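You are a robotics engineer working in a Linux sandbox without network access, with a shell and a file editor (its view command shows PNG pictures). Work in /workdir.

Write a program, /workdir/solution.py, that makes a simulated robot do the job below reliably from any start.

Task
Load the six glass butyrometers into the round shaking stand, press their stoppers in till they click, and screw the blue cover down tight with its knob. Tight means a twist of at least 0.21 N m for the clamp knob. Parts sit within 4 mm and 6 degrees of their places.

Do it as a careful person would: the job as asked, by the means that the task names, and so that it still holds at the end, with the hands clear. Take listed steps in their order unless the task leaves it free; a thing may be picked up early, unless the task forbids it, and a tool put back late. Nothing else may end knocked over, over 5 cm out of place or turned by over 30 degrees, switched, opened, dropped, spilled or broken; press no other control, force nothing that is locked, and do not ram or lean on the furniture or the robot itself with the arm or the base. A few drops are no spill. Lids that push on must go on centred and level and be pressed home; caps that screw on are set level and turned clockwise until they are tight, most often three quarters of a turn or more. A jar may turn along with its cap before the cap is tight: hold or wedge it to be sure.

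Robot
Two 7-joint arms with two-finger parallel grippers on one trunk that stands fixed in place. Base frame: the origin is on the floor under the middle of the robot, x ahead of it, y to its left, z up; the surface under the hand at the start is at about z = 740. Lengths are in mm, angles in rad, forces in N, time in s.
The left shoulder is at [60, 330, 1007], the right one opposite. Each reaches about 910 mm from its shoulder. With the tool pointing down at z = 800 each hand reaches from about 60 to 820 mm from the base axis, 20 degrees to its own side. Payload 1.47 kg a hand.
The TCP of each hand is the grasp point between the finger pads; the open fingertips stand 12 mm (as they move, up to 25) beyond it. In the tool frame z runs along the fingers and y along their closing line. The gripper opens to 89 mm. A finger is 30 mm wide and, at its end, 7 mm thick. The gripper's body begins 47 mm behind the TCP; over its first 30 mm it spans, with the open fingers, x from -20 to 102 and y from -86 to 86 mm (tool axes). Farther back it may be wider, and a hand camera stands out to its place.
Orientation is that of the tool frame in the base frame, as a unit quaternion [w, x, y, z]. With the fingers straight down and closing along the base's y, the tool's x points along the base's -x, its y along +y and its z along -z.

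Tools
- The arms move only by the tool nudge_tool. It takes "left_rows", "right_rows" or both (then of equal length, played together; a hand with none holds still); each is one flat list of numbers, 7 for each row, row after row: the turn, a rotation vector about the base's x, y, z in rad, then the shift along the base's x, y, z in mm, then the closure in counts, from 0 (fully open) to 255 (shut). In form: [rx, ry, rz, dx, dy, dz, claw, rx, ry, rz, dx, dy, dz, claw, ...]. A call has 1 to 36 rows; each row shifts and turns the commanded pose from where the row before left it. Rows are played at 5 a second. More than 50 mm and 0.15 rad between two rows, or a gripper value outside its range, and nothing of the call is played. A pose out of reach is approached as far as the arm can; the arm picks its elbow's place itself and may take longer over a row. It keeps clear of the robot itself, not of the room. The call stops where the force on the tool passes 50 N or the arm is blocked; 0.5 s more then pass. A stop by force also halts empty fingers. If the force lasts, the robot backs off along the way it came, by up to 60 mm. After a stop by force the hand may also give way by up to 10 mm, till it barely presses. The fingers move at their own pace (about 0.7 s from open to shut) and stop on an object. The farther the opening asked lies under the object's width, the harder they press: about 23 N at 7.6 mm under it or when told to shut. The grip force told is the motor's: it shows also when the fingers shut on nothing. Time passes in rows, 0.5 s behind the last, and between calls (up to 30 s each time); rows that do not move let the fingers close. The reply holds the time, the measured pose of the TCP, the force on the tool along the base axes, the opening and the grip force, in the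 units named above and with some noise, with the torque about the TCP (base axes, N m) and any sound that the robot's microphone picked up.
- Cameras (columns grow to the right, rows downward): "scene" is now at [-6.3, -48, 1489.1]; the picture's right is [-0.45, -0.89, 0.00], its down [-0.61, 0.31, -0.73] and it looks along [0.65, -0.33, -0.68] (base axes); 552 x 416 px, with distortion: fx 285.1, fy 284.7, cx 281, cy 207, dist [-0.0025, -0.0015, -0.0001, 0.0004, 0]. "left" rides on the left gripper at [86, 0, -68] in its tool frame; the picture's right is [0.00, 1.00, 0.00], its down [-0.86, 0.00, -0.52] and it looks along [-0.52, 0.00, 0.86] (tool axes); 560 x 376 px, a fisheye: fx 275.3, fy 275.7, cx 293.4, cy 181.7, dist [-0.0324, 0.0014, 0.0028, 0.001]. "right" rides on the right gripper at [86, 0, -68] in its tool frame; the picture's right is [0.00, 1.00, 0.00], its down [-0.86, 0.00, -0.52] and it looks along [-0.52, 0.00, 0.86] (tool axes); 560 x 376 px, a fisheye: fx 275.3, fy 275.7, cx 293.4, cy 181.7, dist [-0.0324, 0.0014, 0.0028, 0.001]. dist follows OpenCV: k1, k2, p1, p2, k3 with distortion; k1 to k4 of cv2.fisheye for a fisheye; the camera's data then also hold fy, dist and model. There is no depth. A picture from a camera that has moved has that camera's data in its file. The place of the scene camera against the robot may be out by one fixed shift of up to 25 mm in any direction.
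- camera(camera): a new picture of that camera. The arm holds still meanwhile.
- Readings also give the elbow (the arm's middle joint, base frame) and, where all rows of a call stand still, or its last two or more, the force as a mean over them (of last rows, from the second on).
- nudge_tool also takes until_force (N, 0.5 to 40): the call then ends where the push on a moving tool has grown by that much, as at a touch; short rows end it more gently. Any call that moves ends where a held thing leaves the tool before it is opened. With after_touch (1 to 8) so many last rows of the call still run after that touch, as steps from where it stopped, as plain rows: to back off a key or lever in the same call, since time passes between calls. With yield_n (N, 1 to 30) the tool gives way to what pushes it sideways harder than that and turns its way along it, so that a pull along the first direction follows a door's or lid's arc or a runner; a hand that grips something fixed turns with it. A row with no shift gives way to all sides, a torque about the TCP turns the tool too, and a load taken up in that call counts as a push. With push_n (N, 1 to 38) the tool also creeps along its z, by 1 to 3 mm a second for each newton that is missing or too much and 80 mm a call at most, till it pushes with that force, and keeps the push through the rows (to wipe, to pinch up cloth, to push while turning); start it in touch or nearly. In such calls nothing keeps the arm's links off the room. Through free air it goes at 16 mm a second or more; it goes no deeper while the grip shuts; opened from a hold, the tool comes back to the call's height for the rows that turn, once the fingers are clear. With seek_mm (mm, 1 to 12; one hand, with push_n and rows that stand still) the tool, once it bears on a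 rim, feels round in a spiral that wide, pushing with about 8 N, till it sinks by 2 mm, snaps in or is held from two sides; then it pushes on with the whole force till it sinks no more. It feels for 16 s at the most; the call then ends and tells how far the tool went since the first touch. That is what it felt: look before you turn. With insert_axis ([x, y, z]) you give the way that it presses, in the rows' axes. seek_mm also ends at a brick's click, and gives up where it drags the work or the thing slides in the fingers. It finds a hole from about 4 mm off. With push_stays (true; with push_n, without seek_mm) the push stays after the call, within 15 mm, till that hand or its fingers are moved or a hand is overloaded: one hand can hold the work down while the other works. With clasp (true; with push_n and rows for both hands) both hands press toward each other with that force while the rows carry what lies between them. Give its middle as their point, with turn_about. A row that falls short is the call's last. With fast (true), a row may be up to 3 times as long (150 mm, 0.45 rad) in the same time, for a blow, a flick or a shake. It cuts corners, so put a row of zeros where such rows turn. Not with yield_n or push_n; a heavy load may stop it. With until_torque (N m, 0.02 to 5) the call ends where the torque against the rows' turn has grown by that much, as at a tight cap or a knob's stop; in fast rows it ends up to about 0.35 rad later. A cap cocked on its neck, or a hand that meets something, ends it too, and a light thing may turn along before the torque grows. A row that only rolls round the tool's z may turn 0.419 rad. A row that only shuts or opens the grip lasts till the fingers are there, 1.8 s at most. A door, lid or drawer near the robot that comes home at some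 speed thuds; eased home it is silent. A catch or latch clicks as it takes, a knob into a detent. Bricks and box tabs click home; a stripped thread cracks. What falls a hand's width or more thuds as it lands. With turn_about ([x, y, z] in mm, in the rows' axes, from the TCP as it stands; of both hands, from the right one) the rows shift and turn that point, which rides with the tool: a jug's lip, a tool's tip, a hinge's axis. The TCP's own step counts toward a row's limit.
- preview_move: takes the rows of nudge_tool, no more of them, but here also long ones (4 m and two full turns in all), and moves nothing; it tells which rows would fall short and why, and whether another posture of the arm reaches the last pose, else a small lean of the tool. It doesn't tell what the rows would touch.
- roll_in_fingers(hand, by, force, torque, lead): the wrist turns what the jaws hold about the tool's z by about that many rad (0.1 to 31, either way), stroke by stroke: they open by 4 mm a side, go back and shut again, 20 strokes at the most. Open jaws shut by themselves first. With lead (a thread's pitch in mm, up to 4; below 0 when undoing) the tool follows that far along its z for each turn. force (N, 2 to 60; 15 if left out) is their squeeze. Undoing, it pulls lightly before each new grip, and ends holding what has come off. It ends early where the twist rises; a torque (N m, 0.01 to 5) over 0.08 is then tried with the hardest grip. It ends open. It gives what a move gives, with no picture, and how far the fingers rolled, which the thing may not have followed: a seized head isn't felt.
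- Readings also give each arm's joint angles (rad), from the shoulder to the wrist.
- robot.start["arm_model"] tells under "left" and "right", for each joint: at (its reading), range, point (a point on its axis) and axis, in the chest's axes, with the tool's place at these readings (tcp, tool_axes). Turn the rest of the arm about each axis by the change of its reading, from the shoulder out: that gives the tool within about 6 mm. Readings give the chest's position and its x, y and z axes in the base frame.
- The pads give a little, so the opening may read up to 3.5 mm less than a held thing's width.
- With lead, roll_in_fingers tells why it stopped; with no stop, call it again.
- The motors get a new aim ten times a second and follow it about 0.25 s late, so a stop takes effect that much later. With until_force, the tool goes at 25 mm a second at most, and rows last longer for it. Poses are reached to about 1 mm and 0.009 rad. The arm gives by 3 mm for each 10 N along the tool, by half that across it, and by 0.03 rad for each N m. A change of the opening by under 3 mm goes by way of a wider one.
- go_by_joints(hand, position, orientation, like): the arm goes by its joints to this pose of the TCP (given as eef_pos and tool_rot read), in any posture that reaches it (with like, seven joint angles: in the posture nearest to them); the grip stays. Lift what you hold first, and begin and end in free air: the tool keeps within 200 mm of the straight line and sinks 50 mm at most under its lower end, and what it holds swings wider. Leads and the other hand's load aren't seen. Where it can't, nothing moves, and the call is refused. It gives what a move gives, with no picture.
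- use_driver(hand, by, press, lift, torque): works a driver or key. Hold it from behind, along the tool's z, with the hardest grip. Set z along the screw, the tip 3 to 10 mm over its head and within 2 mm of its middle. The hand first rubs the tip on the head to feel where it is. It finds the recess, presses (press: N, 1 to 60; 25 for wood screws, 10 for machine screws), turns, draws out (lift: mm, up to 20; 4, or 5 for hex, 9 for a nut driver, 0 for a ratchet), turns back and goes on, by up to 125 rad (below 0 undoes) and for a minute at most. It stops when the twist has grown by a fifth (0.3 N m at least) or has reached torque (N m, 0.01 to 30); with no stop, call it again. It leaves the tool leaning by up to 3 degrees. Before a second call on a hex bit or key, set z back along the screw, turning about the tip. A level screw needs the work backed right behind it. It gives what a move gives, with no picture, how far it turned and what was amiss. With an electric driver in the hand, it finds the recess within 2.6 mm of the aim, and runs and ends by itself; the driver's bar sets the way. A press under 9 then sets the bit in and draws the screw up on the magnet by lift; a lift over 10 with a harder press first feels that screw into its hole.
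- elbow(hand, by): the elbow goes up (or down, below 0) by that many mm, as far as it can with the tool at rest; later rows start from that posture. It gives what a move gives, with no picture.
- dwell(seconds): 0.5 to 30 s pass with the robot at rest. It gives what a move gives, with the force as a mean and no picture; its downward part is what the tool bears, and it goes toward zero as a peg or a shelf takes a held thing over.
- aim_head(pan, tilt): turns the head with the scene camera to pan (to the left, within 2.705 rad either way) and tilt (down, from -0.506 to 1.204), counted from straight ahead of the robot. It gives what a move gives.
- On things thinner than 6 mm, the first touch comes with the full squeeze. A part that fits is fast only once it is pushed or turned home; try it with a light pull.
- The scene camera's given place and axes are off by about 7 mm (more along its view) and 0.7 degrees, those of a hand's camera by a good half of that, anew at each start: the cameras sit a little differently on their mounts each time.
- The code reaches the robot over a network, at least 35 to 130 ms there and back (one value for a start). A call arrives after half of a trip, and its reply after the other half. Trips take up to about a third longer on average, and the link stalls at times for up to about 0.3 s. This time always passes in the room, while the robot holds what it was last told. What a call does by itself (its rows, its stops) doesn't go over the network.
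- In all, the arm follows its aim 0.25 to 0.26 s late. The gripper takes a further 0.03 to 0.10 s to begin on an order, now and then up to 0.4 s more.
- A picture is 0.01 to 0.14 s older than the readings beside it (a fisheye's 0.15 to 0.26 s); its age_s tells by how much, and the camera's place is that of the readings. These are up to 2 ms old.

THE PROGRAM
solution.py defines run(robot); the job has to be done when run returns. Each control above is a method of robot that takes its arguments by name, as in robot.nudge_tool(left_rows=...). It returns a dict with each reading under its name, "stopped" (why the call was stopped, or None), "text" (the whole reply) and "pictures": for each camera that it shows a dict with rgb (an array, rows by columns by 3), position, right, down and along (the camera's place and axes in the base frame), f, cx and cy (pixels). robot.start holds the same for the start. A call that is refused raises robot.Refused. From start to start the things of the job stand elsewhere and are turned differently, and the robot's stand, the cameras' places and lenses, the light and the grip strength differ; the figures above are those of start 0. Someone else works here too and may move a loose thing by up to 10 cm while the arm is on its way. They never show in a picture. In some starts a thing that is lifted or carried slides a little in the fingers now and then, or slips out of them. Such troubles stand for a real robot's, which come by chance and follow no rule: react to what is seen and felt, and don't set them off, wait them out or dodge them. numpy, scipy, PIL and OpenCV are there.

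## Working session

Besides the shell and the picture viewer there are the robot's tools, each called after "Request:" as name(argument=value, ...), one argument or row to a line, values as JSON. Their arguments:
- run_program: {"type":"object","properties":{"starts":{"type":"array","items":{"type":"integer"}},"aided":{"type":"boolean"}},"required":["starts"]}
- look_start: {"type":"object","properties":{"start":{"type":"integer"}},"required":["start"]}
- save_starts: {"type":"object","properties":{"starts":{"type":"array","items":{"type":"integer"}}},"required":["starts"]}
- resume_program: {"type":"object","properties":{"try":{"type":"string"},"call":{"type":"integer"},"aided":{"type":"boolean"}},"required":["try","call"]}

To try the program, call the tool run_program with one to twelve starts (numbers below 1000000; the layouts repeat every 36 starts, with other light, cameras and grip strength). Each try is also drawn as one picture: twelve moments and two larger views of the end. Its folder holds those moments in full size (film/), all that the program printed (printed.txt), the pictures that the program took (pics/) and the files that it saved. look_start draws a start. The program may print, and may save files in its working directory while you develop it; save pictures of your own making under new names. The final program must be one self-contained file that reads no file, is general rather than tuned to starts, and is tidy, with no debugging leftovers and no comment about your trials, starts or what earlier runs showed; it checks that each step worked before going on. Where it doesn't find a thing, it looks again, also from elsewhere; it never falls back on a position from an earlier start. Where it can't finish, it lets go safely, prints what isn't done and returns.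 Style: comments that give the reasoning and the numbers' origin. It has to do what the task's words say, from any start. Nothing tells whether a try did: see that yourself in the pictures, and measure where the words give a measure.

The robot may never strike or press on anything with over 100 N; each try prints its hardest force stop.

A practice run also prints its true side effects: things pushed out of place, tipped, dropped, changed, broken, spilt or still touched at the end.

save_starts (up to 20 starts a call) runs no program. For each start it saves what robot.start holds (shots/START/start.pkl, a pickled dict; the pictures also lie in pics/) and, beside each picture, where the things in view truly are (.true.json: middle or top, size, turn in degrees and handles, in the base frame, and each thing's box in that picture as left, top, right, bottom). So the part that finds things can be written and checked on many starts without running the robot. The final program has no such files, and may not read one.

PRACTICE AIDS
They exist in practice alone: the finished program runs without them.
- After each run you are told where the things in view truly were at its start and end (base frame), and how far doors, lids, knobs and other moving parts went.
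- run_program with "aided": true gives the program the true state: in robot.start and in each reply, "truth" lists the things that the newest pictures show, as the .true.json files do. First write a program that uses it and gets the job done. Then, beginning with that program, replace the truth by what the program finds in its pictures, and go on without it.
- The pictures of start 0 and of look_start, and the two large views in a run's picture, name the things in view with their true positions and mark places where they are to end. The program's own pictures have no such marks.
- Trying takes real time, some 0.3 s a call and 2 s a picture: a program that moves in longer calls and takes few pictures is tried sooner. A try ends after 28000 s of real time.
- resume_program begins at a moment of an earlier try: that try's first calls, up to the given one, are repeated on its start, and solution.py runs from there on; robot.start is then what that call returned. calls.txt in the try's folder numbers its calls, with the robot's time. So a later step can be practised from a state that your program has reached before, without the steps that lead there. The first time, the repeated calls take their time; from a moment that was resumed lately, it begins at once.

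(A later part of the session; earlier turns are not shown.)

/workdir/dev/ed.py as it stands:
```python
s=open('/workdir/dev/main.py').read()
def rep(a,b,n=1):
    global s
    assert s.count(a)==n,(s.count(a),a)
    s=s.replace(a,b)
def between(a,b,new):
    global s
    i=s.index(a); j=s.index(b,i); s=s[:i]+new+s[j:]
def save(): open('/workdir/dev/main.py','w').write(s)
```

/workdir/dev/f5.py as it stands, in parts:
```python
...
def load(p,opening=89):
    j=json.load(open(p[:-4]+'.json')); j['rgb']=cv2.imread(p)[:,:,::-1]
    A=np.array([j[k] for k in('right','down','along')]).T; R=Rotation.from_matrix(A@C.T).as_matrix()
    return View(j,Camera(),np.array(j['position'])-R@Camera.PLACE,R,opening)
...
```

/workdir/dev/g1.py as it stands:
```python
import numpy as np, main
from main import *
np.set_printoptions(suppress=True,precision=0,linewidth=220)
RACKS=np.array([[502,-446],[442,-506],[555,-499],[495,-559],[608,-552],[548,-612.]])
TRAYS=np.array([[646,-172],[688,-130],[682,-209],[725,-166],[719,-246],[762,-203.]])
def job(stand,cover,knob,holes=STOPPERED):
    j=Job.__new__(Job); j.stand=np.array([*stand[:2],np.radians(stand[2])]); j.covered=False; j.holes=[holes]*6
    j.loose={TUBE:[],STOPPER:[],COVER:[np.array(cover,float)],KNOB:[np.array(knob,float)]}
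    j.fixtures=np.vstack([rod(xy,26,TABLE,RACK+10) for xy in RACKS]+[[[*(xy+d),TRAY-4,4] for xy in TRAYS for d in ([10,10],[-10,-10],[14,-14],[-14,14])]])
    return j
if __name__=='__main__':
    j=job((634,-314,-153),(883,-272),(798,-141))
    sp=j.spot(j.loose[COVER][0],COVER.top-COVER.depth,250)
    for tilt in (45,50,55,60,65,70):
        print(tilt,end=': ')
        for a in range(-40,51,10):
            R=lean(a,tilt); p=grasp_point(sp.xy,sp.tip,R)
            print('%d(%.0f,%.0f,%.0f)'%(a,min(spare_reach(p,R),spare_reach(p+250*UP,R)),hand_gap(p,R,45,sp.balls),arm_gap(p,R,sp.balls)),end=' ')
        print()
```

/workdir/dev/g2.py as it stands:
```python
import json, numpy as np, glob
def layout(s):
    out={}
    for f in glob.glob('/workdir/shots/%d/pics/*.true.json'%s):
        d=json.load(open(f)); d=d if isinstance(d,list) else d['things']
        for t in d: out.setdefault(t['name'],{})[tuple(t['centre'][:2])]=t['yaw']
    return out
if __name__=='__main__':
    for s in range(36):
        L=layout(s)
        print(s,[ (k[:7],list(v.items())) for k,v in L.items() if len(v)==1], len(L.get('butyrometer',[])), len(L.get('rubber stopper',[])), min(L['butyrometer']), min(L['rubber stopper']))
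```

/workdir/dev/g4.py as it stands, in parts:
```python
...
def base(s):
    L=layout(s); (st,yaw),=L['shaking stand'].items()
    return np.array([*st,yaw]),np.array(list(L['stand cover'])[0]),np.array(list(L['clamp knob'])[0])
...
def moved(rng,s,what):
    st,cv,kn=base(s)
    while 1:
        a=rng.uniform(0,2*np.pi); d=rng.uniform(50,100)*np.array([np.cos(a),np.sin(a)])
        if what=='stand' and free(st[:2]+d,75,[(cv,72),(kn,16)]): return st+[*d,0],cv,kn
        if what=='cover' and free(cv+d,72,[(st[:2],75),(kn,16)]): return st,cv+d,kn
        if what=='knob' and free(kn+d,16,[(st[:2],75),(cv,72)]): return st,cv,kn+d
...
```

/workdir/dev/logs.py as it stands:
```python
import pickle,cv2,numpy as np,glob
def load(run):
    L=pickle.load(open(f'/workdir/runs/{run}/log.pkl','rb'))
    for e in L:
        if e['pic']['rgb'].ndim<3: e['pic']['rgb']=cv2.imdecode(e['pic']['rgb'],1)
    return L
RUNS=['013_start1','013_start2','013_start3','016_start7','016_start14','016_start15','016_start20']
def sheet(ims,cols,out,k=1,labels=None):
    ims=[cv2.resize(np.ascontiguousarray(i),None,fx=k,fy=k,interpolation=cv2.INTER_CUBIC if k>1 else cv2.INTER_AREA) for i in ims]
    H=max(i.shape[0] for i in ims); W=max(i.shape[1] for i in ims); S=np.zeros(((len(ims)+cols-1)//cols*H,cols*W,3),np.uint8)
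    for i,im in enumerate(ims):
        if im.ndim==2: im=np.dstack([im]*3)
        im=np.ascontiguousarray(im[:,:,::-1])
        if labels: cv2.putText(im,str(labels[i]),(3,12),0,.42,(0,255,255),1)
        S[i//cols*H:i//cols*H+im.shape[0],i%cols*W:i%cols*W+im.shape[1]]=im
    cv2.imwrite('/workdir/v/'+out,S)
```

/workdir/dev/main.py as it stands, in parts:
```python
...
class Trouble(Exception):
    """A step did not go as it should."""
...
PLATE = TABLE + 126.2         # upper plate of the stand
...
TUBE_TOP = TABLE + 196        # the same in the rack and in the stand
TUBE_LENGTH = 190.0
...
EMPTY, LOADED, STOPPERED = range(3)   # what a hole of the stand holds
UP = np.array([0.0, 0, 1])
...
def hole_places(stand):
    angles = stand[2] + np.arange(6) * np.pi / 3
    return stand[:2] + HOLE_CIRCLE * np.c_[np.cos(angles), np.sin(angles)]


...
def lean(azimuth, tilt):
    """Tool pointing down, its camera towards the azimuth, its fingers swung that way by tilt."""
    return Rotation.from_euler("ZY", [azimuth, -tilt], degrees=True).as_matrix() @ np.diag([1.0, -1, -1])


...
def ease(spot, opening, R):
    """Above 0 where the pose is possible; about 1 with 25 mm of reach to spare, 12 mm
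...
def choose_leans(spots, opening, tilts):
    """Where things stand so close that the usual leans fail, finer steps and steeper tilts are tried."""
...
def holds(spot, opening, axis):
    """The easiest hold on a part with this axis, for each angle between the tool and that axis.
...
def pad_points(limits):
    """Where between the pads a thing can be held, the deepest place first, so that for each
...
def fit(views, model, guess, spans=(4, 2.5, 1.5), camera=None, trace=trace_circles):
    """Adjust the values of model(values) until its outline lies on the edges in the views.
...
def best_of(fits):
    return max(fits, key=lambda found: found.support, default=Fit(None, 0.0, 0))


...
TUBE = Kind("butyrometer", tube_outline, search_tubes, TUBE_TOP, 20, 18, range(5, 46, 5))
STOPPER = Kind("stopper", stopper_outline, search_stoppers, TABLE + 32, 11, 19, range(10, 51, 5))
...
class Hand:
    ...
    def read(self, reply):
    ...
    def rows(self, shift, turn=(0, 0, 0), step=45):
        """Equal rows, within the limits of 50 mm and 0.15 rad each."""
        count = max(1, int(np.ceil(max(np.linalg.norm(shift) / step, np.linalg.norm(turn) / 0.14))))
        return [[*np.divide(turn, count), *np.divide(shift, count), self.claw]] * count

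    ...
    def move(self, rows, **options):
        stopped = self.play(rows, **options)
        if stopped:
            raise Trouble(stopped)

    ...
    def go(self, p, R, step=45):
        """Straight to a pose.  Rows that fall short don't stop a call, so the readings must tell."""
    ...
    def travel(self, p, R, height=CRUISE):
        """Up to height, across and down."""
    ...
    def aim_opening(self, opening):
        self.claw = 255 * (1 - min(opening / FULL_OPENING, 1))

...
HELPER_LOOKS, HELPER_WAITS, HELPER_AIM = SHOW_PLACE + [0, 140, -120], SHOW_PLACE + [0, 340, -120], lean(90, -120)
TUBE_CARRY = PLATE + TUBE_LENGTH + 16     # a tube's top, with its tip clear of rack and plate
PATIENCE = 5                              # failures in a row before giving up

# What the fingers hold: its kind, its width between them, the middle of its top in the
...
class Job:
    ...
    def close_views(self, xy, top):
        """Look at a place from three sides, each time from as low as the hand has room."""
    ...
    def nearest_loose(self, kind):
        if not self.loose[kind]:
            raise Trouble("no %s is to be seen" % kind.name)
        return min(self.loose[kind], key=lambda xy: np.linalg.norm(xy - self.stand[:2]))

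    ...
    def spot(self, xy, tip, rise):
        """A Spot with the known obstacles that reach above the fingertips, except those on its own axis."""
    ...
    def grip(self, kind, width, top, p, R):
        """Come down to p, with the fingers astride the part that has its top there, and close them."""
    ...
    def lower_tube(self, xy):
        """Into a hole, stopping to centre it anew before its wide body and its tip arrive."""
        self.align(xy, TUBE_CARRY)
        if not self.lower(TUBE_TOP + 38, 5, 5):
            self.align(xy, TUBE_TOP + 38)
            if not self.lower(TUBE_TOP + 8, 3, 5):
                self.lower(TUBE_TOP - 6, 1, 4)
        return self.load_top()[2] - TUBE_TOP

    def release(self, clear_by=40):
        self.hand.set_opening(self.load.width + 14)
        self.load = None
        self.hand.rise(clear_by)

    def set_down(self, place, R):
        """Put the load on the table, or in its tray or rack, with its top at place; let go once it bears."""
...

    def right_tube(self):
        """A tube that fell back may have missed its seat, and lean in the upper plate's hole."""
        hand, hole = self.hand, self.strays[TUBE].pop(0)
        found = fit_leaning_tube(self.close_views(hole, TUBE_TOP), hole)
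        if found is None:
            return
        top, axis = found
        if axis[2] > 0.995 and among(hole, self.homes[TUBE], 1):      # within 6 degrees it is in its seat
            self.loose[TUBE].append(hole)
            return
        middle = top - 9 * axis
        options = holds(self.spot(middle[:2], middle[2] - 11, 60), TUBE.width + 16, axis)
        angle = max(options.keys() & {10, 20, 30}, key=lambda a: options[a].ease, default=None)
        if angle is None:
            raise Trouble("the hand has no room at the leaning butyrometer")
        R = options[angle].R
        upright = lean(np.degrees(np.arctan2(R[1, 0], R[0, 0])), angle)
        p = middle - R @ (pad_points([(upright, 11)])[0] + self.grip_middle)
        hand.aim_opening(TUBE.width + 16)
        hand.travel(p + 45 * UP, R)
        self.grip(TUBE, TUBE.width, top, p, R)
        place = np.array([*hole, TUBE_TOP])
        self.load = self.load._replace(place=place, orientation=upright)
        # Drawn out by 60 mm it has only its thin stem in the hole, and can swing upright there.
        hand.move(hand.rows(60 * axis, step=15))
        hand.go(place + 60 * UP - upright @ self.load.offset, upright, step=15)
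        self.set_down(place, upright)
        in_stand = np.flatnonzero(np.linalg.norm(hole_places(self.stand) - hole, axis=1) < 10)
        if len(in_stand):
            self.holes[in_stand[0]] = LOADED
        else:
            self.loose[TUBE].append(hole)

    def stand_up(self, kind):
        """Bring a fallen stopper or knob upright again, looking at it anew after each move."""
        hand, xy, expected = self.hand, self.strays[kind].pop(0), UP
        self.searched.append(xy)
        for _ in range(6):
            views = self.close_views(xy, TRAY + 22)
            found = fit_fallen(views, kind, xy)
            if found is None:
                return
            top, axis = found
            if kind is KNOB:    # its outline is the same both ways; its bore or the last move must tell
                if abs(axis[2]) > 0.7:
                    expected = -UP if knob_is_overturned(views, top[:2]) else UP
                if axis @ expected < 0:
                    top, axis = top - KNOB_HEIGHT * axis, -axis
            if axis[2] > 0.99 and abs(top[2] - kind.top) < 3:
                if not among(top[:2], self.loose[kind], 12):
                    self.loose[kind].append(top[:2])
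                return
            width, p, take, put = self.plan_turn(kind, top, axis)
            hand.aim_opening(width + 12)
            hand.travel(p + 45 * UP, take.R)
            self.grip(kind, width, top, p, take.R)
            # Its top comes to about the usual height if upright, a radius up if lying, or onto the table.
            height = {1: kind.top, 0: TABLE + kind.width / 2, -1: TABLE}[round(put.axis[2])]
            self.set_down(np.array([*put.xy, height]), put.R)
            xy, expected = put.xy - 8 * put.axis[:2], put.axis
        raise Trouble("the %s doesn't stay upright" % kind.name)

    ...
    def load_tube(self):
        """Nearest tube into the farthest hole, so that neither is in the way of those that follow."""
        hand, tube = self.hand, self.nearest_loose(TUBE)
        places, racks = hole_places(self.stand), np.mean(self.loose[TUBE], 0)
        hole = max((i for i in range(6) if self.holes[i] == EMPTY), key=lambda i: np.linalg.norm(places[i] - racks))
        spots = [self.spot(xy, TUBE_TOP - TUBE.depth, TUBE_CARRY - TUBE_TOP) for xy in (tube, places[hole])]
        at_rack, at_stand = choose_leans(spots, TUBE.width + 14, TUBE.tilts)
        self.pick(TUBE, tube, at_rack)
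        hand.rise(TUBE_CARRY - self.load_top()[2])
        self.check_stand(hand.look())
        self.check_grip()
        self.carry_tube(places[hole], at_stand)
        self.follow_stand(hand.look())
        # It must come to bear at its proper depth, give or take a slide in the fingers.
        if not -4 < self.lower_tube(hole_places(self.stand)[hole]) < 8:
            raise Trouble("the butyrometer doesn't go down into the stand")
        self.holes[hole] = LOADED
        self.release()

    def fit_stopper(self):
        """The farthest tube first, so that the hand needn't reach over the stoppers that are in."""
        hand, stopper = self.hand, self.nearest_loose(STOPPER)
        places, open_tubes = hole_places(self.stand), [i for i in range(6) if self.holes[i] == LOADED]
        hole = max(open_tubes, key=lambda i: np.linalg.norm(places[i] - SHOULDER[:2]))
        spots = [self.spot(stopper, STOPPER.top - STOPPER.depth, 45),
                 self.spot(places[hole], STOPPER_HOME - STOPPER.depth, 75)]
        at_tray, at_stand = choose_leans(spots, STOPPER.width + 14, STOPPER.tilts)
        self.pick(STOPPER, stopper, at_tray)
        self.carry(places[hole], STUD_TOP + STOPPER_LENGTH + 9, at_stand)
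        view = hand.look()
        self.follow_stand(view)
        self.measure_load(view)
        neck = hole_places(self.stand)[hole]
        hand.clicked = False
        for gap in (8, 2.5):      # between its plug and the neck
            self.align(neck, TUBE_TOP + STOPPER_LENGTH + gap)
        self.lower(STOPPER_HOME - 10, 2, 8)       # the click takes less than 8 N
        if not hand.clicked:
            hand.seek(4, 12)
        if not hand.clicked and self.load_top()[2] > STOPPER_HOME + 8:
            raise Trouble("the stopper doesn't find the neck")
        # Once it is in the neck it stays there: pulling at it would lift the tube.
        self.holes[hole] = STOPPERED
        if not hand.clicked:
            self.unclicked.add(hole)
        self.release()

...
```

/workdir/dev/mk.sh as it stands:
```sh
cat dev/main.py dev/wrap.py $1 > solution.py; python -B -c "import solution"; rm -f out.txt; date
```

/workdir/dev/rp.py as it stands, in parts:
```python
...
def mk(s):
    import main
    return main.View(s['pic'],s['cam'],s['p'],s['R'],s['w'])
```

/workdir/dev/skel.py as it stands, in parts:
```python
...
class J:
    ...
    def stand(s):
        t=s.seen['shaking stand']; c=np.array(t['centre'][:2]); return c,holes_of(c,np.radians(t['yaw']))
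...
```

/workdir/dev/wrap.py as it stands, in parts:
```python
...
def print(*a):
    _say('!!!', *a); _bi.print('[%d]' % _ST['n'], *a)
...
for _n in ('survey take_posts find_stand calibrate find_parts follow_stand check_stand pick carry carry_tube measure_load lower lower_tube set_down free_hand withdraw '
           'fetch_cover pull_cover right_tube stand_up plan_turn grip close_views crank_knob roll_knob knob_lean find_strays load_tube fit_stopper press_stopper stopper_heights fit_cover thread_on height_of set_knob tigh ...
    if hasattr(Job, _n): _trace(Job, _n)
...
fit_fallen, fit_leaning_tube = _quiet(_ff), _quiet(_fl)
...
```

```bash
cd /workdir/dev && python - <<'EOF'
exec(open('ed.py').read())
rep('''TUBE_CARRY = PLATE + TUBE_LENGTH + 16     # a tube's top, with its tip clear of rack and plate
PATIENCE = 5                              # failures in a row before giving up
''','''# A tube's top, with its tip clear of rack and plate even if it slides to the end of the fingers.
TUBE_CARRY = PLATE + TUBE_LENGTH + TUBE.depth + 1
PATIENCE = 5      # failures in a row before giving up
''')
between('''        # It must come to bear at its proper depth''','''    def fit_stopper''','''        place = hole_places(self.stand)[hole]
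        early = self.lower_tube(place)
        if not -4 < early < TUBE.depth + 4:
            raise Trouble("the butyrometer doesn't go down into the stand")
        self.release()
        if early < 6:
            self.holes[hole] = LOADED
        else:       # it has slid in the fingers or missed its seat; a close look will tell
            self.strays[TUBE] = [place]

''')
rep('''        """Into a hole, stopping to centre it anew before its wide body and its tip arrive."""''',
    '''        """Into a hole, stopping to centre it anew before its wide body and its tip arrive.
        Returns how far above its proper depth it came to bear."""''')
between('''    def right_tube(self):''','''    def stand_up(self''','''    def right_tube(self):
        """A tube that slipped may have missed its seat, and lean in the upper plate's hole."""
        hole = self.strays[TUBE].pop(0)
        for again in (False, True, None):
            found = fit_leaning_tube(self.close_views(hole, TUBE_TOP), hole)
            if found is None:
                return
            top, axis = found
            if axis[2] > 0.995 and abs(top[2] - TUBE_TOP) < 4:      # within 6 degrees it is in its seat
                break
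            if again is None:
                raise Trouble("the butyrometer doesn't stay in its seat")
            self.reseat_tube(hole, top, axis)
        in_stand = np.flatnonzero(np.linalg.norm(hole_places(self.stand) - hole, axis=1) < 10)
        if len(in_stand):
            self.holes[in_stand[0]] = LOADED
        else:
            self.loose[TUBE].append(hole)

    def reseat_tube(self, hole, top, axis):
        hand, middle = self.hand, top - 9 * axis
        options = holds(self.spot(middle[:2], middle[2] - 11, 60), TUBE.width + 16, axis)
        angle = max(options.keys() & {10, 20, 30, 40}, key=lambda a: options[a].ease, default=None)
        if angle is None:
            raise Trouble("the hand has no room at the leaning butyrometer")
        R = options[angle].R
        upright = lean(np.degrees(np.arctan2(R[1, 0], R[0, 0])), angle)
        p = middle - R @ (pad_points([(upright, 11)])[0] + self.grip_middle)
        hand.aim_opening(TUBE.width + 16)
        hand.travel(p + 45 * UP, R)
        self.grip(TUBE, TUBE.width, top, p, R)
        place = np.array([*hole, TUBE_TOP])
        self.load = self.load._replace(place=place, orientation=upright)
        # Drawn out by 60 mm it has only its thin stem in the hole, and can swing upright there.
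        hand.move(hand.rows(60 * axis, step=15))
        hand.go(place + 60 * UP - upright @ self.load.offset, upright, step=15)
        self.set_down(place, upright)

''')
rep('''        for again in (False, True, None):
            found = fit_leaning''','''        for tries_left in (2, 1, 0):
            found = fit_leaning''')
rep('''            if again is None:
                raise Trouble("the butyrometer doesn't stay''','''            if not tries_left:
                raise Trouble("the butyrometer doesn't stay''')
save()
EOF
cat g8.py | head -60; grep -h -A3 "right_tube" ../runs/0[23]*/out.txt | grep -i "fit_leaning" | head; grep -h "fit_leaning_tube" ../runs/0[23]*/out.txt | head -20; grep -h "= lower_tube" ../runs/03[04]*/out.txt ../runs/02[4-9]*/out.txt | awk '{print $NF}' | sort -n | awk '{a[NR]=$1} END{print NR, a[1],a[3],a[int(NR/2)],a[NR-12],a[NR-8],a[NR-6],a[NR-4],a[NR-2],a[NR-1],a[NR]}'; sed -n 70,100p wrap.py
```

```text
import pickle,sys,time
from g4 import *
for what in sys.argv[1:]:
  n=0;bad=0
  for s,(st,cv,kn),o in pickle.load(open(f'/tmp/g4_{what}.pkl','rb')):
    if o['cover']>0.8: continue
    j=job(st,cv,kn); j.loose[COVER]=[]; c=np.array(cv,float); out=[]; t=time.time()
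    for k in range(3):
        pull=j.plan_pull(c)
        if pull is None: break
        sp,L=pull; d=sp[1].xy-sp[0].xy; c=c+0.85*d
        out.append((d.round().tolist(),[round(np.degrees(np.arctan2(R[1,0],R[0,0]))) for R in L],round(np.degrees(np.arccos(-L[0][2,2]))),round(min(ease(a,0,R) for a,R in zip(sp,L)),2)))
    e=best_leans(j.cover_spots(c),45,COVER.tilts)[1]; n+=1; bad+=e<=0
    print(s,st[:2],cv,kn,'%.2f -> %.2f'%(o['cover'],e),out,'%.0fs'%(time.time()-t),flush=True)
  print(what,n,bad)
[184 262]      fit_leaning_tube [ 494.7 -559.9  936.1] [-0.01, -0.01, 1.0] TRUE ([495.0, -559.0, 841.0], [746.0, 936.0], 0)
[228 315]      fit_leaning_tube [ 441.4 -506.5  936. ] [-0.01, -0.0, 1.0] TRUE ([442.0, -506.0, 841.0], [746.0, 936.0], 0)
[293 414]      fit_leaning_tube [ 493.7 -560.7  935.8] [-0.02, -0.02, 1.0] TRUE ([494.0, -559.0, 841.0], [746.0, 936.0], 0)
[337 469]      fit_leaning_tube [ 442.1 -507.   936. ] [-0.0, -0.01, 1.0] TRUE ([442.0, -506.0, 841.0], [746.0, 936.0], 0)
[379 522]      fit_leaning_tube [ 560.1 -644.2  929.8] [0.16, -0.43, 0.89] TRUE ([545.0, -603.0, 845.0], [752.0, 937.0], 27)
[94 140]      fit_leaning_tube [ 579.6 -499.1  931.8] [0.35, -0.02, 0.94] TRUE ([548.0, -499.0, 842.0], [747.0, 937.0], 19)
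[133 180]      fit_leaning_tube [ 532.9 -472.4  929.8] [-0.3, 0.34, 0.89] TRUE ([561.0, -506.0, 845.0], [753.0, 937.0], 27)
[237 314]      fit_leaning_tube [ 568.5 -586.9  930.5] [0.28, 0.32, 0.9] TRUE ([542.0, -618.0, 845.0], [753.0, 937.0], 25)
[196 278]      fit_leaning_tube [ 546.5 -634.4  931.9] [-0.02, -0.33, 0.95] TRUE ([548.0, -606.0, 841.0], [746.0, 937.0], 18)
[166 224]       fit_leaning_tube [ 494.4 -559.8  936. ] [-0.01, -0.01, 1.0] TRUE ([495.0, -559.0, 841.0], [746.0, 936.0], 0)
[166 224]       fit_leaning_tube [ 441.6 -506.6  935.9] [-0.01, -0.0, 1.0] TRUE ([442.0, -506.0, 841.0], [746.0, 936.0], 0)
[166 224]       fit_leaning_tube [ 559.5 -644.1  929.9] [0.16, -0.42, 0.89] TRUE ([545.0, -603.0, 845.0], [752.0, 937.0], 27)
[184 262]      fit_leaning_tube [ 494.7 -559.9  936.1] [-0.01, -0.01, 1.0] TRUE ([495.0, -559.0, 841.0], [746.0, 936.0], 0)
[228 315]      fit_leaning_tube [ 441.4 -506.5  936. ] [-0.01, -0.0, 1.0] TRUE ([442.0, -506.0, 841.0], [746.0, 936.0], 0)
[274 374]       fit_leaning_tube [ 493.3 -560.6  936. ] [-0.02, -0.02, 1.0] TRUE ([494.0, -559.0, 841.0], [746.0, 936.0], 0)
[274 374]       fit_leaning_tube [ 442.1 -507.3  935.8] [-0.0, -0.01, 1.0] TRUE ([442.0, -506.0, 841.0], [746.0, 936.0], 0)
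[274 374]       fit_leaning_tube [ 559.6 -644.3  929.6] [0.16, -0.43, 0.89] TRUE ([545.0, -603.0, 845.0], [752.0, 937.0], 27)
[293 414]      fit_leaning_tube [ 493.7 -560.7  935.8] [-0.02, -0.02, 1.0] TRUE ([494.0, -559.0, 841.0], [746.0, 936.0], 0)
[337 469]      fit_leaning_tube [ 442.1 -507.   936. ] [-0.0, -0.01, 1.0] TRUE ([442.0, -506.0, 841.0], [746.0, 936.0], 0)
[379 522]      fit_leaning_tube [ 560.1 -644.2  929.8] [0.16, -0.43, 0.89] TRUE ([545.0, -603.0, 845.0], [752.0, 937.0], 27)
[77 105]       fit_leaning_tube [ 579.4 -498.9  932.1] [0.34, -0.01, 0.94] TRUE ([548.0, -499.0, 842.0], [747.0, 937.0], 19)
[94 140]      fit_leaning_tube [ 579.6 -499.1  931.8] [0.35, -0.02, 0.94] TRUE ([548.0, -499.0, 842.0], [747.0, 937.0], 19)
[115 146]       fit_leaning_tube [ 533.9 -471.8  930.3] [-0.29, 0.35, 0.89] TRUE ([561.0, -506.0, 845.0], [753.0, 937.0], 27)
[133 180]      fit_leaning_tube [ 532.9 -472.4  929.8] [-0.3, 0.34, 0.89] TRUE ([561.0, -506.0, 845.0], [753.0, 937.0], 27)
[220 280]       fit_leaning_tube [ 568.4 -587.2  931. ] [0.28, 0.32, 0.91] TRUE ([542.0, -618.0, 845.0], [753.0, 937.0], 25)
[237 314]      fit_leaning_tube [ 568.5 -586.9  930.5] [0.28, 0.32, 0.9] TRUE ([542.0, -618.0, 845.0], [753.0, 937.0], 25)
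[179 242]       fit_leaning_tube [ 546.1 -633.1  932.9] [-0.03, -0.31, 0.95] TRUE ([548.0, -606.0, 841.0], [746.0, 937.0], 18)
[196 278]      fit_leaning_tube [ 546.5 -634.4  931.9] [-0.02, -0.33, 0.95] TRUE ([548.0, -606.0, 841.0], [746.0, 937.0], 18)
303 -0.8 -0.3 0.1 2.4 2.6 2.8 3.1 3.2 3.7 5.0
def fit(views, *a, **k):
    r = _fit(views, *a, **k)
    if 'survey' not in _ST['tag']: _say('  fit', _fmt(r))
    return r
_ff, _fl = fit_fallen, fit_leaning_tube
def _quiet(f):
    def g(*a):
        old = _ST['tag']; _ST['tag'] += '/survey'
        try: r = f(*a)
        finally: _ST['tag'] = old
        if r is not None:
            name = 'butyrometer' if f is _fl else _NAME[a[1].name]; t = _near(name, r[0] - 10 * r[1])
            _say('  ', f.__name__, r[0], np.round(r[1], 2).tolist(), 'TRUE', t and (t['centre'], t['foot_top_z'], t['tilt']))
        elif 'survey' not in old: _say('  ', f.__name__, None)
        return r
    return g
fit_fallen, fit_leaning_tube = _quiet(_ff), _quiet(_fl)
_pt = pocket_turn
def pocket_turn(*a):
    r = _pt(*a); _say('  pocket', np.degrees(r).round(2)); return r
_run = run
def run(robot):
    try: _run(_Rec(robot))
    except BaseException: _say(_tb.format_exc()); _bi.print(_tb.format_exc()[-600:])
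    finally: _pk.dump(_LOG, open('log.pkl', 'wb'))
```

```bash
cd /workdir/dev && python - <<'EOF'
exec(open('ed.py').read())
between('''        if early < 6:
''','''    def fit_stopper''','''        if early > 6:       # it has slid in the fingers or missed its seat
            self.seat_tube(place)
        self.holes[hole] = LOADED

''')
between('''    def right_tube(self):''','''        hand, middle = self.hand, top - 9''','''    def right_tube(self):
        """Take up a tube that fell back into a rack or into the stand."""
        hole = self.strays[TUBE].pop(0)
        if self.seat_tube(hole):
            in_stand = np.flatnonzero(np.linalg.norm(hole_places(self.stand) - hole, axis=1) < 10)
            if len(in_stand):
                self.holes[in_stand[0]] = LOADED
            else:
                self.loose[TUBE].append(hole)

    def seat_tube(self, hole):
        """Look closely at the tube in a hole and set it right if it has missed its seat.
        Returns whether there is one."""
        for tries_left in (2, 1, 0):
            found = fit_leaning_tube(self.close_views(hole, TUBE_TOP), hole)
            if found is None:
                return False
            top, axis = found
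            if axis[2] > 0.995 and abs(top[2] - TUBE_TOP) < 3:      # its seat lets it lean by under 6 degrees
                return True
            if tries_left:
                self.straighten_tube(hole, top, axis)
        raise Trouble("the butyrometer doesn't stay in its seat")

    def straighten_tube(self, hole, top, axis):
''')
save()
EOF
sed -i 's/fetch_cover pull_cover right_tube/fetch_cover pull_cover seat_tube straighten_tube right_tube/' wrap.py; cat g4.py | head -70
```

```text
import sys, numpy as np, main, pickle
from main import *
from g1 import job, RACKS, TRAYS
from g2 import layout
np.set_printoptions(suppress=True,precision=0,linewidth=220)
def base(s):
    L=layout(s); (st,yaw),=L['shaking stand'].items()
    return np.array([*st,yaw]),np.array(list(L['stand cover'])[0]),np.array(list(L['clamp knob'])[0])
def segd(p,a,b):
    t=np.clip((p-a)@(b-a)/((b-a)@(b-a)),0,1); return np.linalg.norm(a+t*(b-a)-p)
def free(p,r,others):
    if (p[0]-p[1]-700)/2**.5<r: return False
    if segd(p,np.array([765,-540.]),np.array([1030,-370.]))<r+5: return False
    for a,b in ((0,4),(1,5)):
        u=unit(RACKS[b]-RACKS[a])
        if segd(p,RACKS[a]-15*u,RACKS[b]+15*u)<r+25: return False
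        u=unit(TRAYS[b]-TRAYS[a])
        if segd(p,TRAYS[a]-5*u,TRAYS[b]+5*u)<r+18: return False
    return all(np.linalg.norm(p-q)>r+rq+3 for q,rq in others)
def best(spots,opening,tilts):
    az=np.arange(-80,61,10)
    return max(min(max(ease(sp,opening,lean(a,t)) for a in az) for sp in spots) for t in tilts)
def check(st,cv,kn,full=True):
    j=job(st,cv,kn,EMPTY); j.loose[TUBE]=list(RACKS); j.loose[STOPPER]=list(TRAYS); places=hole_places(j.stand); out={}
    if full:
      for n in range(6):
        tube=j.nearest_loose(TUBE); racks=np.mean(j.loose[TUBE],0)
        hole=max((i for i in range(6) if j.holes[i]==EMPTY),key=lambda i:np.linalg.norm(places[i]-racks))
        e=best([j.spot(xy,TUBE_TOP-TUBE.depth,TUBE_CARRY-TUBE_TOP) for xy in (tube,places[hole])],TUBE.width+14,TUBE.tilts[::2])
        out['tube']=min(out.get('tube',9),e)
        j.loose[TUBE]=[p for p in j.loose[TUBE] if p is not tube]; j.holes[hole]=LOADED
      for n in range(6):
        s=j.nearest_loose(STOPPER); hole=max([i for i in range(6) if j.holes[i]==LOADED],key=lambda i:np.linalg.norm(places[i]-SHOULDER[:2]))
        e=best([j.spot(s,STOPPER.top-STOPPER.depth,45),j.spot(places[hole],STOPPER_HOME-STOPPER.depth,75)],STOPPER.width+14,STOPPER.tilts)
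        out['stopper']=min(out.get('stopper',9),e)
        j.loose[STOPPER]=[p for p in j.loose[STOPPER] if p is not s]; j.holes[hole]=STOPPERED
    j.loose[TUBE]=[]; j.loose[STOPPER]=[]; j.holes=[STOPPERED]*6
    out['cover']=best([j.spot(cv,COVER.top-COVER.depth,250),j.spot(j.stand[:2],COVER_HOME,60)],COVER.width+14,COVER.tilts)
    j.loose[COVER]=[]; j.covered=True
    out['knob']=best([j.spot(kn,KNOB.top-KNOB.depth,50)],KNOB.width+16,KNOB.tilts)
    try: out['lean']=j.knob_lean()[1]
    except Trouble: out['lean']=-1
    return out
def moved(rng,s,what):
    st,cv,kn=base(s)
    while 1:
        a=rng.uniform(0,2*np.pi); d=rng.uniform(50,100)*np.array([np.cos(a),np.sin(a)])
        if what=='stand' and free(st[:2]+d,75,[(cv,72),(kn,16)]): return st+[*d,0],cv,kn
        if what=='cover' and free(cv+d,72,[(st[:2],75),(kn,16)]): return st,cv+d,kn
        if what=='knob' and free(kn+d,16,[(st[:2],75),(cv,72)]): return st,cv,kn+d
if __name__=='__main__':
    what=sys.argv[1]; rng=np.random.default_rng(1); res=[]
    for rep in range(int(sys.argv[2])):
      for s in range(36):
        a=base(s) if what=='none' else moved(rng,s,what); o=check(*a,full=what=='stand'); res.append((s,a,o))
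        if min(o.values())<0 or min(v for k,v in o.items() if k!='lean')<0.4: print(s,*a,{k:round(float(v),2) for k,v in o.items()},flush=True)
    pickle.dump(res,open(f'/tmp/g4_{what}.pkl','wb'))
    print(what,len(res),{k:sum(o[k]<0 for _,_,o in res) for k in res[0][2]})
```

```bash
cd /workdir/dev && cat > h4.py <<'EOF'
from g4 import *
from multiprocessing import Pool
def tubes(a):
    st,cv,kn=a; res=[]
    for rise in (136.2,141.2):
        j=job(st,cv,kn,EMPTY); j.loose[TUBE]=list(RACKS); j.loose[STOPPER]=list(TRAYS); places=hole_places(j.stand); worst=9; tmax=0
        for n in range(6):
            tube=j.nearest_loose(TUBE); racks=np.mean(j.loose[TUBE],0)
            hole=max((i for i in range(6) if j.holes[i]==EMPTY),key=lambda i:np.linalg.norm(places[i]-racks))
            sp=[j.spot(xy,TUBE_TOP-TUBE.depth,rise) for xy in (tube,places[hole])]
            try: L=choose_leans(sp,32,TUBE.tilts); e=min(ease(s,32,R) for s,R in zip(sp,L)); tmax=max(tmax,np.degrees(np.arccos(-L[0][2,2])))
            except Trouble: e=-1
            worst=min(worst,e)
            j.loose[TUBE]=[p for p in j.loose[TUBE] if p is not tube]; j.holes[hole]=LOADED
        res+=[worst,tmax]
    return res
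rng=np.random.default_rng(3)
cases=[base(s) for s in range(36)]+[moved(rng,s,'stand') for s in list(range(36))*2]
with Pool(3) as p: A=np.array(p.map(tubes,cases))
np.set_printoptions(precision=2)
for name,B in (('base',A[:36]),('moved',A[36:])):
    print(name,'old',np.sort(B[:,0])[:8],'new',np.sort(B[:,2])[:8],'tilts',np.unique(B[:,1].round(),return_counts=True)[1],np.unique(B[:,3].round(),return_counts=True))
for c,r in zip(cases,A):
    if r[2]<0.3: print(c[0],r)
EOF
time timeout 575 python h4.py
cat > x17.py <<'EOF'


# harness: every tube is gripped as if it had slid by 16 mm; stop after the tubes
_grip = Job.grip
def _grip2(self, kind, width, top, p, R):
    s = 16 * UP * (kind is TUBE and 'straighten' not in _ST['tag'])
    _grip(self, kind, width, top + s, p + s, R)
    self.load = self.load._replace(place=top)
Job.grip = _grip2
def _stop(self): self.tight = True
Job.fit_stopper = _stop
EOF
cd .. && sh dev/mk.sh dev/x17.py
```

```text
base old [0.68 0.7  0.7  0.75 1.15 1.15 1.19 1.23] new [0.67 0.69 0.69 0.72 1.14 1.14 1.17 1.22] tilts [10 12  2  1  2  4  5] (array([10., 15., 20., 30., 35., 40., 45.]), array([10, 12,  1,  2,  2,  3,  6]))
moved old [0.43 0.46 0.47 0.47 0.48 0.64 0.69 0.7 ] new [0.33 0.37 0.38 0.46 0.47 0.63 0.68 0.69] tilts [15 23  3 12  3 13  3] (array([10., 15., 30., 35., 40., 45., 60.]), array([14, 24,  3, 12,  1, 15,  3]))
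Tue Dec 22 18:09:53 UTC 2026
real	0m31.513s
user	1m1.623s
sys	0m0.121s
```

Request:
run_program(
  starts=[163,14,20,22],
  aided=true,
)

```text
start 163: the program ran to its end; ended at 837 s after 544 calls; force stops 0; side effects: none; picture: runs/061_start163/film.png
truly, at the start (base frame, mm): shaking stand middle [679.0, -397.0, 865.0], turned -152.0 degrees; butyrometer middle [502.0, -446.0, 841.0], turned -135.0 degrees; butyrometer middle [442.0, -506.0, 841.0], turned -135.0 degrees; butyrometer middle [555.0, -499.0, 841.0], turned -135.0 degrees; butyrometer middle [495.0, -559.0, 841.0], turned -135.0 degrees; butyrometer middle [608.0, -552.0, 841.0], turned -135.0 degrees; butyrometer middle [548.0, -612.0, 841.0], turned -135.0 degrees; stand cover middle [884.0, -269.0, 755.0], turned -132.0 degrees; rubber stopper middle [646.0, -172.0, 759.0], turned -135.0 degrees; rubber stopper middle [688.0, -130.0, 759.0], turned -135.0 degrees; rubber stopper middle [682.0, -209.0, 759.0], turned -135.0 degrees; rubber stopper middle [725.0, -166.0, 759.0], turned -135.0 degrees; rubber stopper middle [719.0, -246.0, 759.0], turned -135.0 degrees; rubber stopper middle [762.0, -203.0, 759.0], turned -135.0 degrees; clamp knob middle [766.0, -106.0, 751.0], turned -161.0 degrees
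truly, at the end (base frame, mm): shaking stand middle [679.0, -397.0, 865.0], turned -152.0 degrees; butyrometer middle [722.0, -424.0, 841.0], turned -54.0 degrees; butyrometer middle [678.0, -449.0, 841.0], turned -84.0 degrees; butyrometer middle [724.0, -373.0, 841.0], turned 177.0 degrees; butyrometer middle [635.0, -370.0, 841.0], turned -94.0 degrees; butyrometer middle [680.0, -345.0, 841.0], turned -155.0 degrees; butyrometer middle [393.0, -741.0, 752.0], turned 128.0 degrees; stand cover middle [884.0, -269.0, 755.0], turned -132.0 degrees; rubber stopper middle [646.0, -172.0, 759.0], turned -135.0 degrees; rubber stopper middle [688.0, -130.0, 759.0], turned -135.0 degrees; rubber stopper middle [682.0, -209.0, 759.0], turned -135.0 degrees; rubber stopper middle [725.0, -166.0, 759.0], turned -135.0 degrees; rubber stopper middle [719.0, -246.0, 759.0], turned -135.0 degrees; rubber stopper middle [762.0, -203.0, 759.0], turned -135.0 degrees; clamp knob middle [766.0, -106.0, 751.0], turned -161.0 degrees
[266] Trouble: stopped in row 3 (right hand): the held thing left the tool; the commanded pose is now the measured one
[364] Trouble: no butyrometer is to be seen
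[408] Trouble: no butyrometer is to be seen
[452] Trouble: no butyrometer is to be seen
[497] Trouble: no butyrometer is to be seen
[541] Trouble: no butyrometer is to be seen
[544] Not done: 1 butyrometer(s) to put in, 6 stopper(s) to put in, 1 cover(s) to put in, 1 knob(s) to put in, the knob to tighten.

start 14: the program ran to its end; ended at 457 s after 346 calls; force stops 0; side effects: none; picture: runs/061_start14/film.png
truly, at the start (base frame, mm): shaking stand middle [711.0, -432.0, 865.0], turned -143.0 degrees; butyrometer middle [502.0, -445.0, 841.0], turned -135.0 degrees; butyrometer middle [442.0, -506.0, 841.0], turned -135.0 degrees; butyrometer middle [555.0, -499.0, 841.0], turned -135.0 degrees; butyrometer middle [495.0, -559.0, 841.0], turned -135.0 degrees; butyrometer middle [608.0, -552.0, 841.0], turned -135.0 degrees; butyrometer middle [548.0, -612.0, 841.0], turned -135.0 degrees; stand cover middle [861.0, -284.0, 755.0], turned -149.0 degrees; rubber stopper middle [646.0, -172.0, 759.0], turned -135.0 degrees; rubber stopper middle [688.0, -129.0, 759.0], turned -135.0 degrees; rubber stopper middle [682.0, -209.0, 759.0], turned -135.0 degrees; rubber stopper middle [725.0, -166.0, 759.0], turned -135.0 degrees; rubber stopper middle [719.0, -245.0, 759.0], turned -135.0 degrees; rubber stopper middle [762.0, -203.0, 759.0], turned -135.0 degrees; clamp knob middle [801.0, -99.0, 751.0], turned -136.0 degrees
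truly, at the end (base frame, mm): shaking stand middle [711.0, -432.0, 865.0], turned -143.0 degrees; butyrometer middle [706.0, -380.0, 841.0], turned -145.0 degrees; butyrometer middle [670.0, -462.0, 841.0], turned -135.0 degrees; butyrometer middle [759.0, -452.0, 841.0], turned -134.0 degrees; butyrometer middle [664.0, -412.0, 841.0], turned -85.0 degrees; butyrometer middle [753.0, -400.0, 841.0], turned -173.0 degrees; butyrometer middle [717.0, -483.0, 841.0], turned -95.0 degrees; stand cover middle [861.0, -284.0, 755.0], turned -149.0 degrees; rubber stopper middle [646.0, -172.0, 759.0], turned -135.0 degrees; rubber stopper middle [688.0, -129.0, 759.0], turned -135.0 degrees; rubber stopper middle [682.0, -209.0, 759.0], turned -135.0 degrees; rubber stopper middle [725.0, -166.0, 759.0], turned -135.0 degrees; rubber stopper middle [719.0, -245.0, 759.0], turned -135.0 degrees; rubber stopper middle [762.0, -203.0, 759.0], turned -135.0 degrees; clamp knob middle [801.0, -99.0, 751.0], turned -136.0 degrees
[346] Done: six butyrometers loaded and stoppered, the cover on and its knob tight.

start 20: the program ran to its end; ended at 589 s after 428 calls; force stops 0; side effects: none; picture: runs/061_start20/film.png
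truly, at the start (base frame, mm): shaking stand middle [718.0, -400.0, 865.0], turned -136.0 degrees; butyrometer middle [502.0, -446.0, 841.0], turned -135.0 degrees; butyrometer middle [442.0, -506.0, 841.0], turned -135.0 degrees; butyrometer middle [555.0, -499.0, 841.0], turned -135.0 degrees; butyrometer middle [495.0, -559.0, 841.0], turned -135.0 degrees; butyrometer middle [608.0, -552.0, 841.0], turned -135.0 degrees; butyrometer middle [548.0, -612.0, 841.0], turned -135.0 degrees; stand cover middle [864.0, -245.0, 755.0], turned -135.0 degrees; rubber stopper middle [646.0, -172.0, 759.0], turned -135.0 degrees; rubber stopper middle [688.0, -130.0, 759.0], turned -135.0 degrees; rubber stopper middle [682.0, -209.0, 759.0], turned -135.0 degrees; rubber stopper middle [725.0, -166.0, 759.0], turned -135.0 degrees; rubber stopper middle [719.0, -246.0, 759.0], turned -135.0 degrees; rubber stopper middle [762.0, -203.0, 759.0], turned -135.0 degrees; clamp knob middle [780.0, -102.0, 751.0], turned -112.0 degrees
truly, at the end (base frame, mm): shaking stand middle [718.0, -400.0, 865.0], turned -136.0 degrees; butyrometer middle [706.0, -349.0, 841.0], turned -133.0 degrees; butyrometer middle [681.0, -436.0, 841.0], turned -77.0 degrees; butyrometer middle [769.0, -414.0, 841.0], turned -135.0 degrees; butyrometer middle [669.0, -385.0, 841.0], turned -73.0 degrees; butyrometer middle [755.0, -364.0, 841.0], turned -165.0 degrees; butyrometer middle [731.0, -450.0, 841.0], turned -84.0 degrees; stand cover middle [864.0, -245.0, 755.0], turned -135.0 degrees; rubber stopper middle [646.0, -172.0, 759.0], turned -135.0 degrees; rubber stopper middle [688.0, -130.0, 759.0], turned -135.0 degrees; rubber stopper middle [682.0, -209.0, 759.0], turned -135.0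 degrees; rubber stopper middle [725.0, -166.0, 759.0], turned -135.0 degrees; rubber stopper middle [719.0, -246.0, 759.0], turned -135.0 degrees; rubber stopper middle [762.0, -203.0, 759.0], turned -135.0 degrees; clamp knob middle [780.0, -102.0, 751.0], turned -112.0 degrees
[320] Trouble: the butyrometer is not in the fingers
[428] Done: six butyrometers loaded and stoppered, the cover on and its knob tight.

start 22: the program ran to its end; ended at 408 s after 303 calls; force stops 0; side effects: none; picture: runs/061_start22/film.png
truly, at the start (base frame, mm): shaking stand middle [707.0, -418.0, 865.0], turned -130.0 degrees; butyrometer middle [502.0, -446.0, 841.0], turned -135.0 degrees; butyrometer middle [442.0, -506.0, 841.0], turned -135.0 degrees; butyrometer middle [555.0, -499.0, 841.0], turned -135.0 degrees; butyrometer middle [495.0, -559.0, 841.0], turned -135.0 degrees; butyrometer middle [608.0, -552.0, 841.0], turned -135.0 degrees; butyrometer middle [548.0, -612.0, 841.0], turned -135.0 degrees; stand cover middle [828.0, -280.0, 755.0], turned -133.0 degrees; rubber stopper middle [646.0, -172.0, 759.0], turned -135.0 degrees; rubber stopper middle [688.0, -130.0, 759.0], turned -135.0 degrees; rubber stopper middle [682.0, -209.0, 759.0], turned -135.0 degrees; rubber stopper middle [725.0, -166.0, 759.0], turned -135.0 degrees; rubber stopper middle [719.0, -246.0, 759.0], turned -135.0 degrees; rubber stopper middle [762.0, -203.0, 759.0], turned -135.0 degrees; clamp knob middle [855.0, -124.0, 751.0], turned -103.0 degrees
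truly, at the end (base frame, mm): shaking stand middle [707.0, -418.0, 865.0], turned -130.0 degrees; butyrometer middle [690.0, -370.0, 841.0], turned -134.0 degrees; butyrometer middle [674.0, -458.0, 841.0], turned -124.0 degrees; butyrometer middle [758.0, -428.0, 841.0], turned -124.0 degrees; butyrometer middle [656.0, -410.0, 841.0], turned 175.0 degrees; butyrometer middle [740.0, -379.0, 841.0], turned -164.0 degrees; butyrometer middle [724.0, -467.0, 841.0], turned -85.0 degrees; stand cover middle [828.0, -280.0, 755.0], turned -133.0 degrees; rubber stopper middle [646.0, -172.0, 759.0], turned -135.0 degrees; rubber stopper middle [688.0, -130.0, 759.0], turned -135.0 degrees; rubber stopper middle [682.0, -209.0, 759.0], turned -135.0 degrees; rubber stopper middle [725.0, -166.0, 759.0], turned -135.0 degrees; rubber stopper middle [719.0, -246.0, 759.0], turned -135.0 degrees; rubber stopper middle [762.0, -203.0, 759.0], turned -135.0 degrees; clamp knob middle [855.0, -124.0, 751.0], turned -103.0 degrees
[303] Done: six butyrometers loaded and stoppered, the cover on and its knob tight.
```

```bash
cd /workdir && cp dev/main.py solution.py && for d in runs/061_*; do echo == $d; grep -h "= lower_tube\|fit_leaning_tube\|straighten_tube \|Trouble\|= seat_tube" $d/out.txt | sed 's/^\[\([0-9]*\) [0-9]*\] */\1 /' | cut -c1-110 | grep -v "seat_tube True" | head -24; done
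```

```text
== runs/061_start14
77 = lower_tube 18.6
99 fit_leaning_tube [ 753.1 -400.1  936. ] [-0.0, 0.02, 1.0] TRUE ([753.0, -400.0, 841.0], [746.0, 936.0], 0)
125 = lower_tube 17.4
148 fit_leaning_tube [ 759.4 -453.2  935.9] [0.0, -0.0, 1.0] TRUE ([759.0, -452.0, 841.0], [746.0, 936.0], 0)
175 = lower_tube 16.1
199 fit_leaning_tube [ 706.3 -381.3  935.8] [0.01, -0.0, 1.0] TRUE ([706.0, -380.0, 841.0], [746.0, 936.0], 0)
228 = lower_tube 16.2
249 fit_leaning_tube [ 716.3 -484.4  936. ] [-0.01, -0.01, 1.0] TRUE ([717.0, -483.0, 841.0], [746.0, 936.0], 
275 = lower_tube 15.9
294 fit_leaning_tube [ 663.7 -413.1  936.1] [0.0, -0.02, 1.0] TRUE ([664.0, -412.0, 841.0], [746.0, 936.0], 0)
323 = lower_tube 16.0
343 fit_leaning_tube [ 669.4 -462.7  935.8] [-0.0, 0.01, 1.0] TRUE ([670.0, -462.0, 841.0], [746.0, 936.0], 0)
== runs/061_start163
75 = lower_tube 19.9
94 fit_leaning_tube [ 724.5 -373.1  936.5] [-0.0, -0.03, 1.0] TRUE ([724.0, -373.0, 841.0], [746.0, 936.0], 0)
120 = lower_tube 15.9
141 fit_leaning_tube [ 680.8 -344.6  936.3] [0.01, -0.01, 1.0] TRUE ([680.0, -345.0, 841.0], [746.0, 936.0], 0
171 = lower_tube 16.0
202 fit_leaning_tube [ 723.1 -423.3  936.3] [0.01, 0.0, 1.0] TRUE ([722.0, -424.0, 841.0], [746.0, 936.0], 0)
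227 = lower_tube 15.8
250 fit_leaning_tube [ 635.8 -369.5  936.3] [0.02, -0.01, 1.0] TRUE ([635.0, -370.0, 841.0], [746.0, 936.0], 0
266 !!! Trouble: stopped in row 3 (right hand): the held thing left the tool; the commanded pose is now the me
342 = lower_tube 16.2
364 fit_leaning_tube [ 678.  -447.9  936.4] [0.01, 0.01, 1.0] TRUE ([678.0, -449.0, 841.0], [746.0, 936.0], 0)
364 !!! Trouble: no butyrometer is to be seen
408 !!! Trouble: no butyrometer is to be seen
452 !!! Trouble: no butyrometer is to be seen
497 !!! Trouble: no butyrometer is to be seen
541 !!! Trouble: no butyrometer is to be seen
== runs/061_start20
77 = lower_tube 16.0
98 fit_leaning_tube [ 754.6 -363.9  935.6] [-0.01, 0.0, 1.0] TRUE ([755.0, -364.0, 841.0], [746.0, 936.0], 0)
123 = lower_tube 16.0
146 fit_leaning_tube [ 767.8 -414.6  935.9] [0.0, -0.0, 1.0] TRUE ([768.0, -414.0, 841.0], [746.0, 936.0], 0)
173 = lower_tube 16.0
196 fit_leaning_tube None
196 = seat_tube False
224 = lower_tube 15.9
245 fit_leaning_tube [ 731.9 -452.7  935.7] [0.02, -0.03, 1.0] TRUE ([731.0, -451.0, 841.0], [746.0, 936.0], 0
274 = lower_tube 18.2
293 fit_leaning_tube [ 669.3 -385.5  936.2] [0.02, 0.01, 1.0] TRUE ([669.0, -385.0, 841.0], [746.0, 936.0], 0)
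320 !!! Trouble: the butyrometer is not in the fingers
367 fit_leaning_tube [ 692.4 -450.8  930. ] [0.17, -0.21, 0.96] TRUE ([677.0, -431.0, 839.0], [743.0, 935.0], 
385 fit_leaning_tube [ 692.2 -450.1  930.4] [0.17, -0.2, 0.97] TRUE ([677.0, -431.0, 839.0], [743.0, 935.0], 1
385 straighten_tube [ 680.6 -436.1] [ 692.2 -450.1  930.4] [ 0.2 -0.2  1. ]
407 = lower_tube 12.0
426 fit_leaning_tube [ 679.9 -437.5  936. ] [-0.01, -0.02, 1.0] TRUE ([681.0, -436.0, 841.0], [746.0, 936.0], 
== runs/061_start22
70 = lower_tube 16.0
89 fit_leaning_tube [ 740.6 -379.1  936.2] [-0.01, -0.01, 1.0] TRUE ([740.0, -379.0, 841.0], [746.0, 936.0], 0
110 = lower_tube 16.1
133 fit_leaning_tube [ 758.9 -428.3  936.6] [-0.0, -0.01, 1.0] TRUE ([758.0, -428.0, 841.0], [746.0, 936.0], 0
155 = lower_tube 15.9
178 fit_leaning_tube [ 691.9 -369.3  936.2] [0.02, -0.0, 1.0] TRUE ([690.0, -370.0, 841.0], [746.0, 936.0], 0)
201 = lower_tube 15.9
223 fit_leaning_tube [ 725.3 -467.3  936.3] [0.0, -0.0, 1.0] TRUE ([724.0, -467.0, 841.0], [746.0, 936.0], 0)
244 = lower_tube 15.9
261 fit_leaning_tube [ 656.5 -409.2  935.9] [-0.01, -0.0, 1.0] TRUE ([656.0, -409.0, 841.0], [746.0, 936.0], 0
281 = lower_tube 16.0
301 fit_leaning_tube [ 675.3 -457.7  936. ] [0.02, 0.0, 1.0] TRUE ([674.0, -458.0, 841.0], [746.0, 936.0], 0)
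```

```bash
cd /workdir/dev && python h1.py > /tmp/h1.txt; cat > h5.py <<'EOF'
from rp import *
import main,os
from main import *
from multiprocessing import Pool
D=pickle.load(open('/tmp/h1.pkl','rb'))
D=[d for k,d in enumerate(D) if d['tilt']>22 or d['run'].startswith('061') or k%12<2]
def radius(d):
    v=mk(d['s']); t=d['true']; top=np.array([*d['top'][:2],t['foot_top_z'][1]])
    f=best_of(fit([v],lambda x:np.array([[x[0],x[1],x[2],top[2],top[2]]]),[*top[:2],r],(2,1.5)) for r in (7,8,9,10,11))
    return d['tilt'],d['run'].startswith('061'),f.values[2],f.support,np.linalg.norm(f.values[:2]-top[:2])
if __name__=='__main__':
  with Pool(3) as p: A=np.array(p.map(radius,D))
  for slid in (0,1):
    for lo,hi in ((0,22),(22,37),(37,50)):
        B=A[(A[:,0]>lo)&(A[:,0]<hi)&(A[:,1]==slid)]
        if len(B): print(slid,lo,len(B),'r',np.percentile(B[:,2],[5,25,50,75,95]),'sup',np.percentile(B[:,3],[5,50,95]),'off',np.percentile(B[:,4],[50,95]))
EOF
timeout 400 python h5.py
```

```text
0 0 90 r [6.99 7.   7.   8.98 9.81] sup [0.   0.41 0.76] off [0.15 0.99]
0 22 70 r [7.   7.   7.   8.58 9.06] sup [0.   0.   0.73] off [0.   0.89]
0 37 52 r [ 6.8   7.18  8.89  9.37 10.18] sup [0.   0.63 0.93] off [0.48 1.19]
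1 0 30 r [7.   7.   7.   8.91 9.48] sup [0.   0.   0.68] off [0.   0.91]
1 22 8 r [7.   7.   8.06 8.93 8.99] sup [0.   0.57 0.73] off [0.63 0.9 ]
1 37 8 r [ 7.    7.    7.84  9.67 10.22] sup [0.   0.33 0.75] off [0.28 0.85]
```

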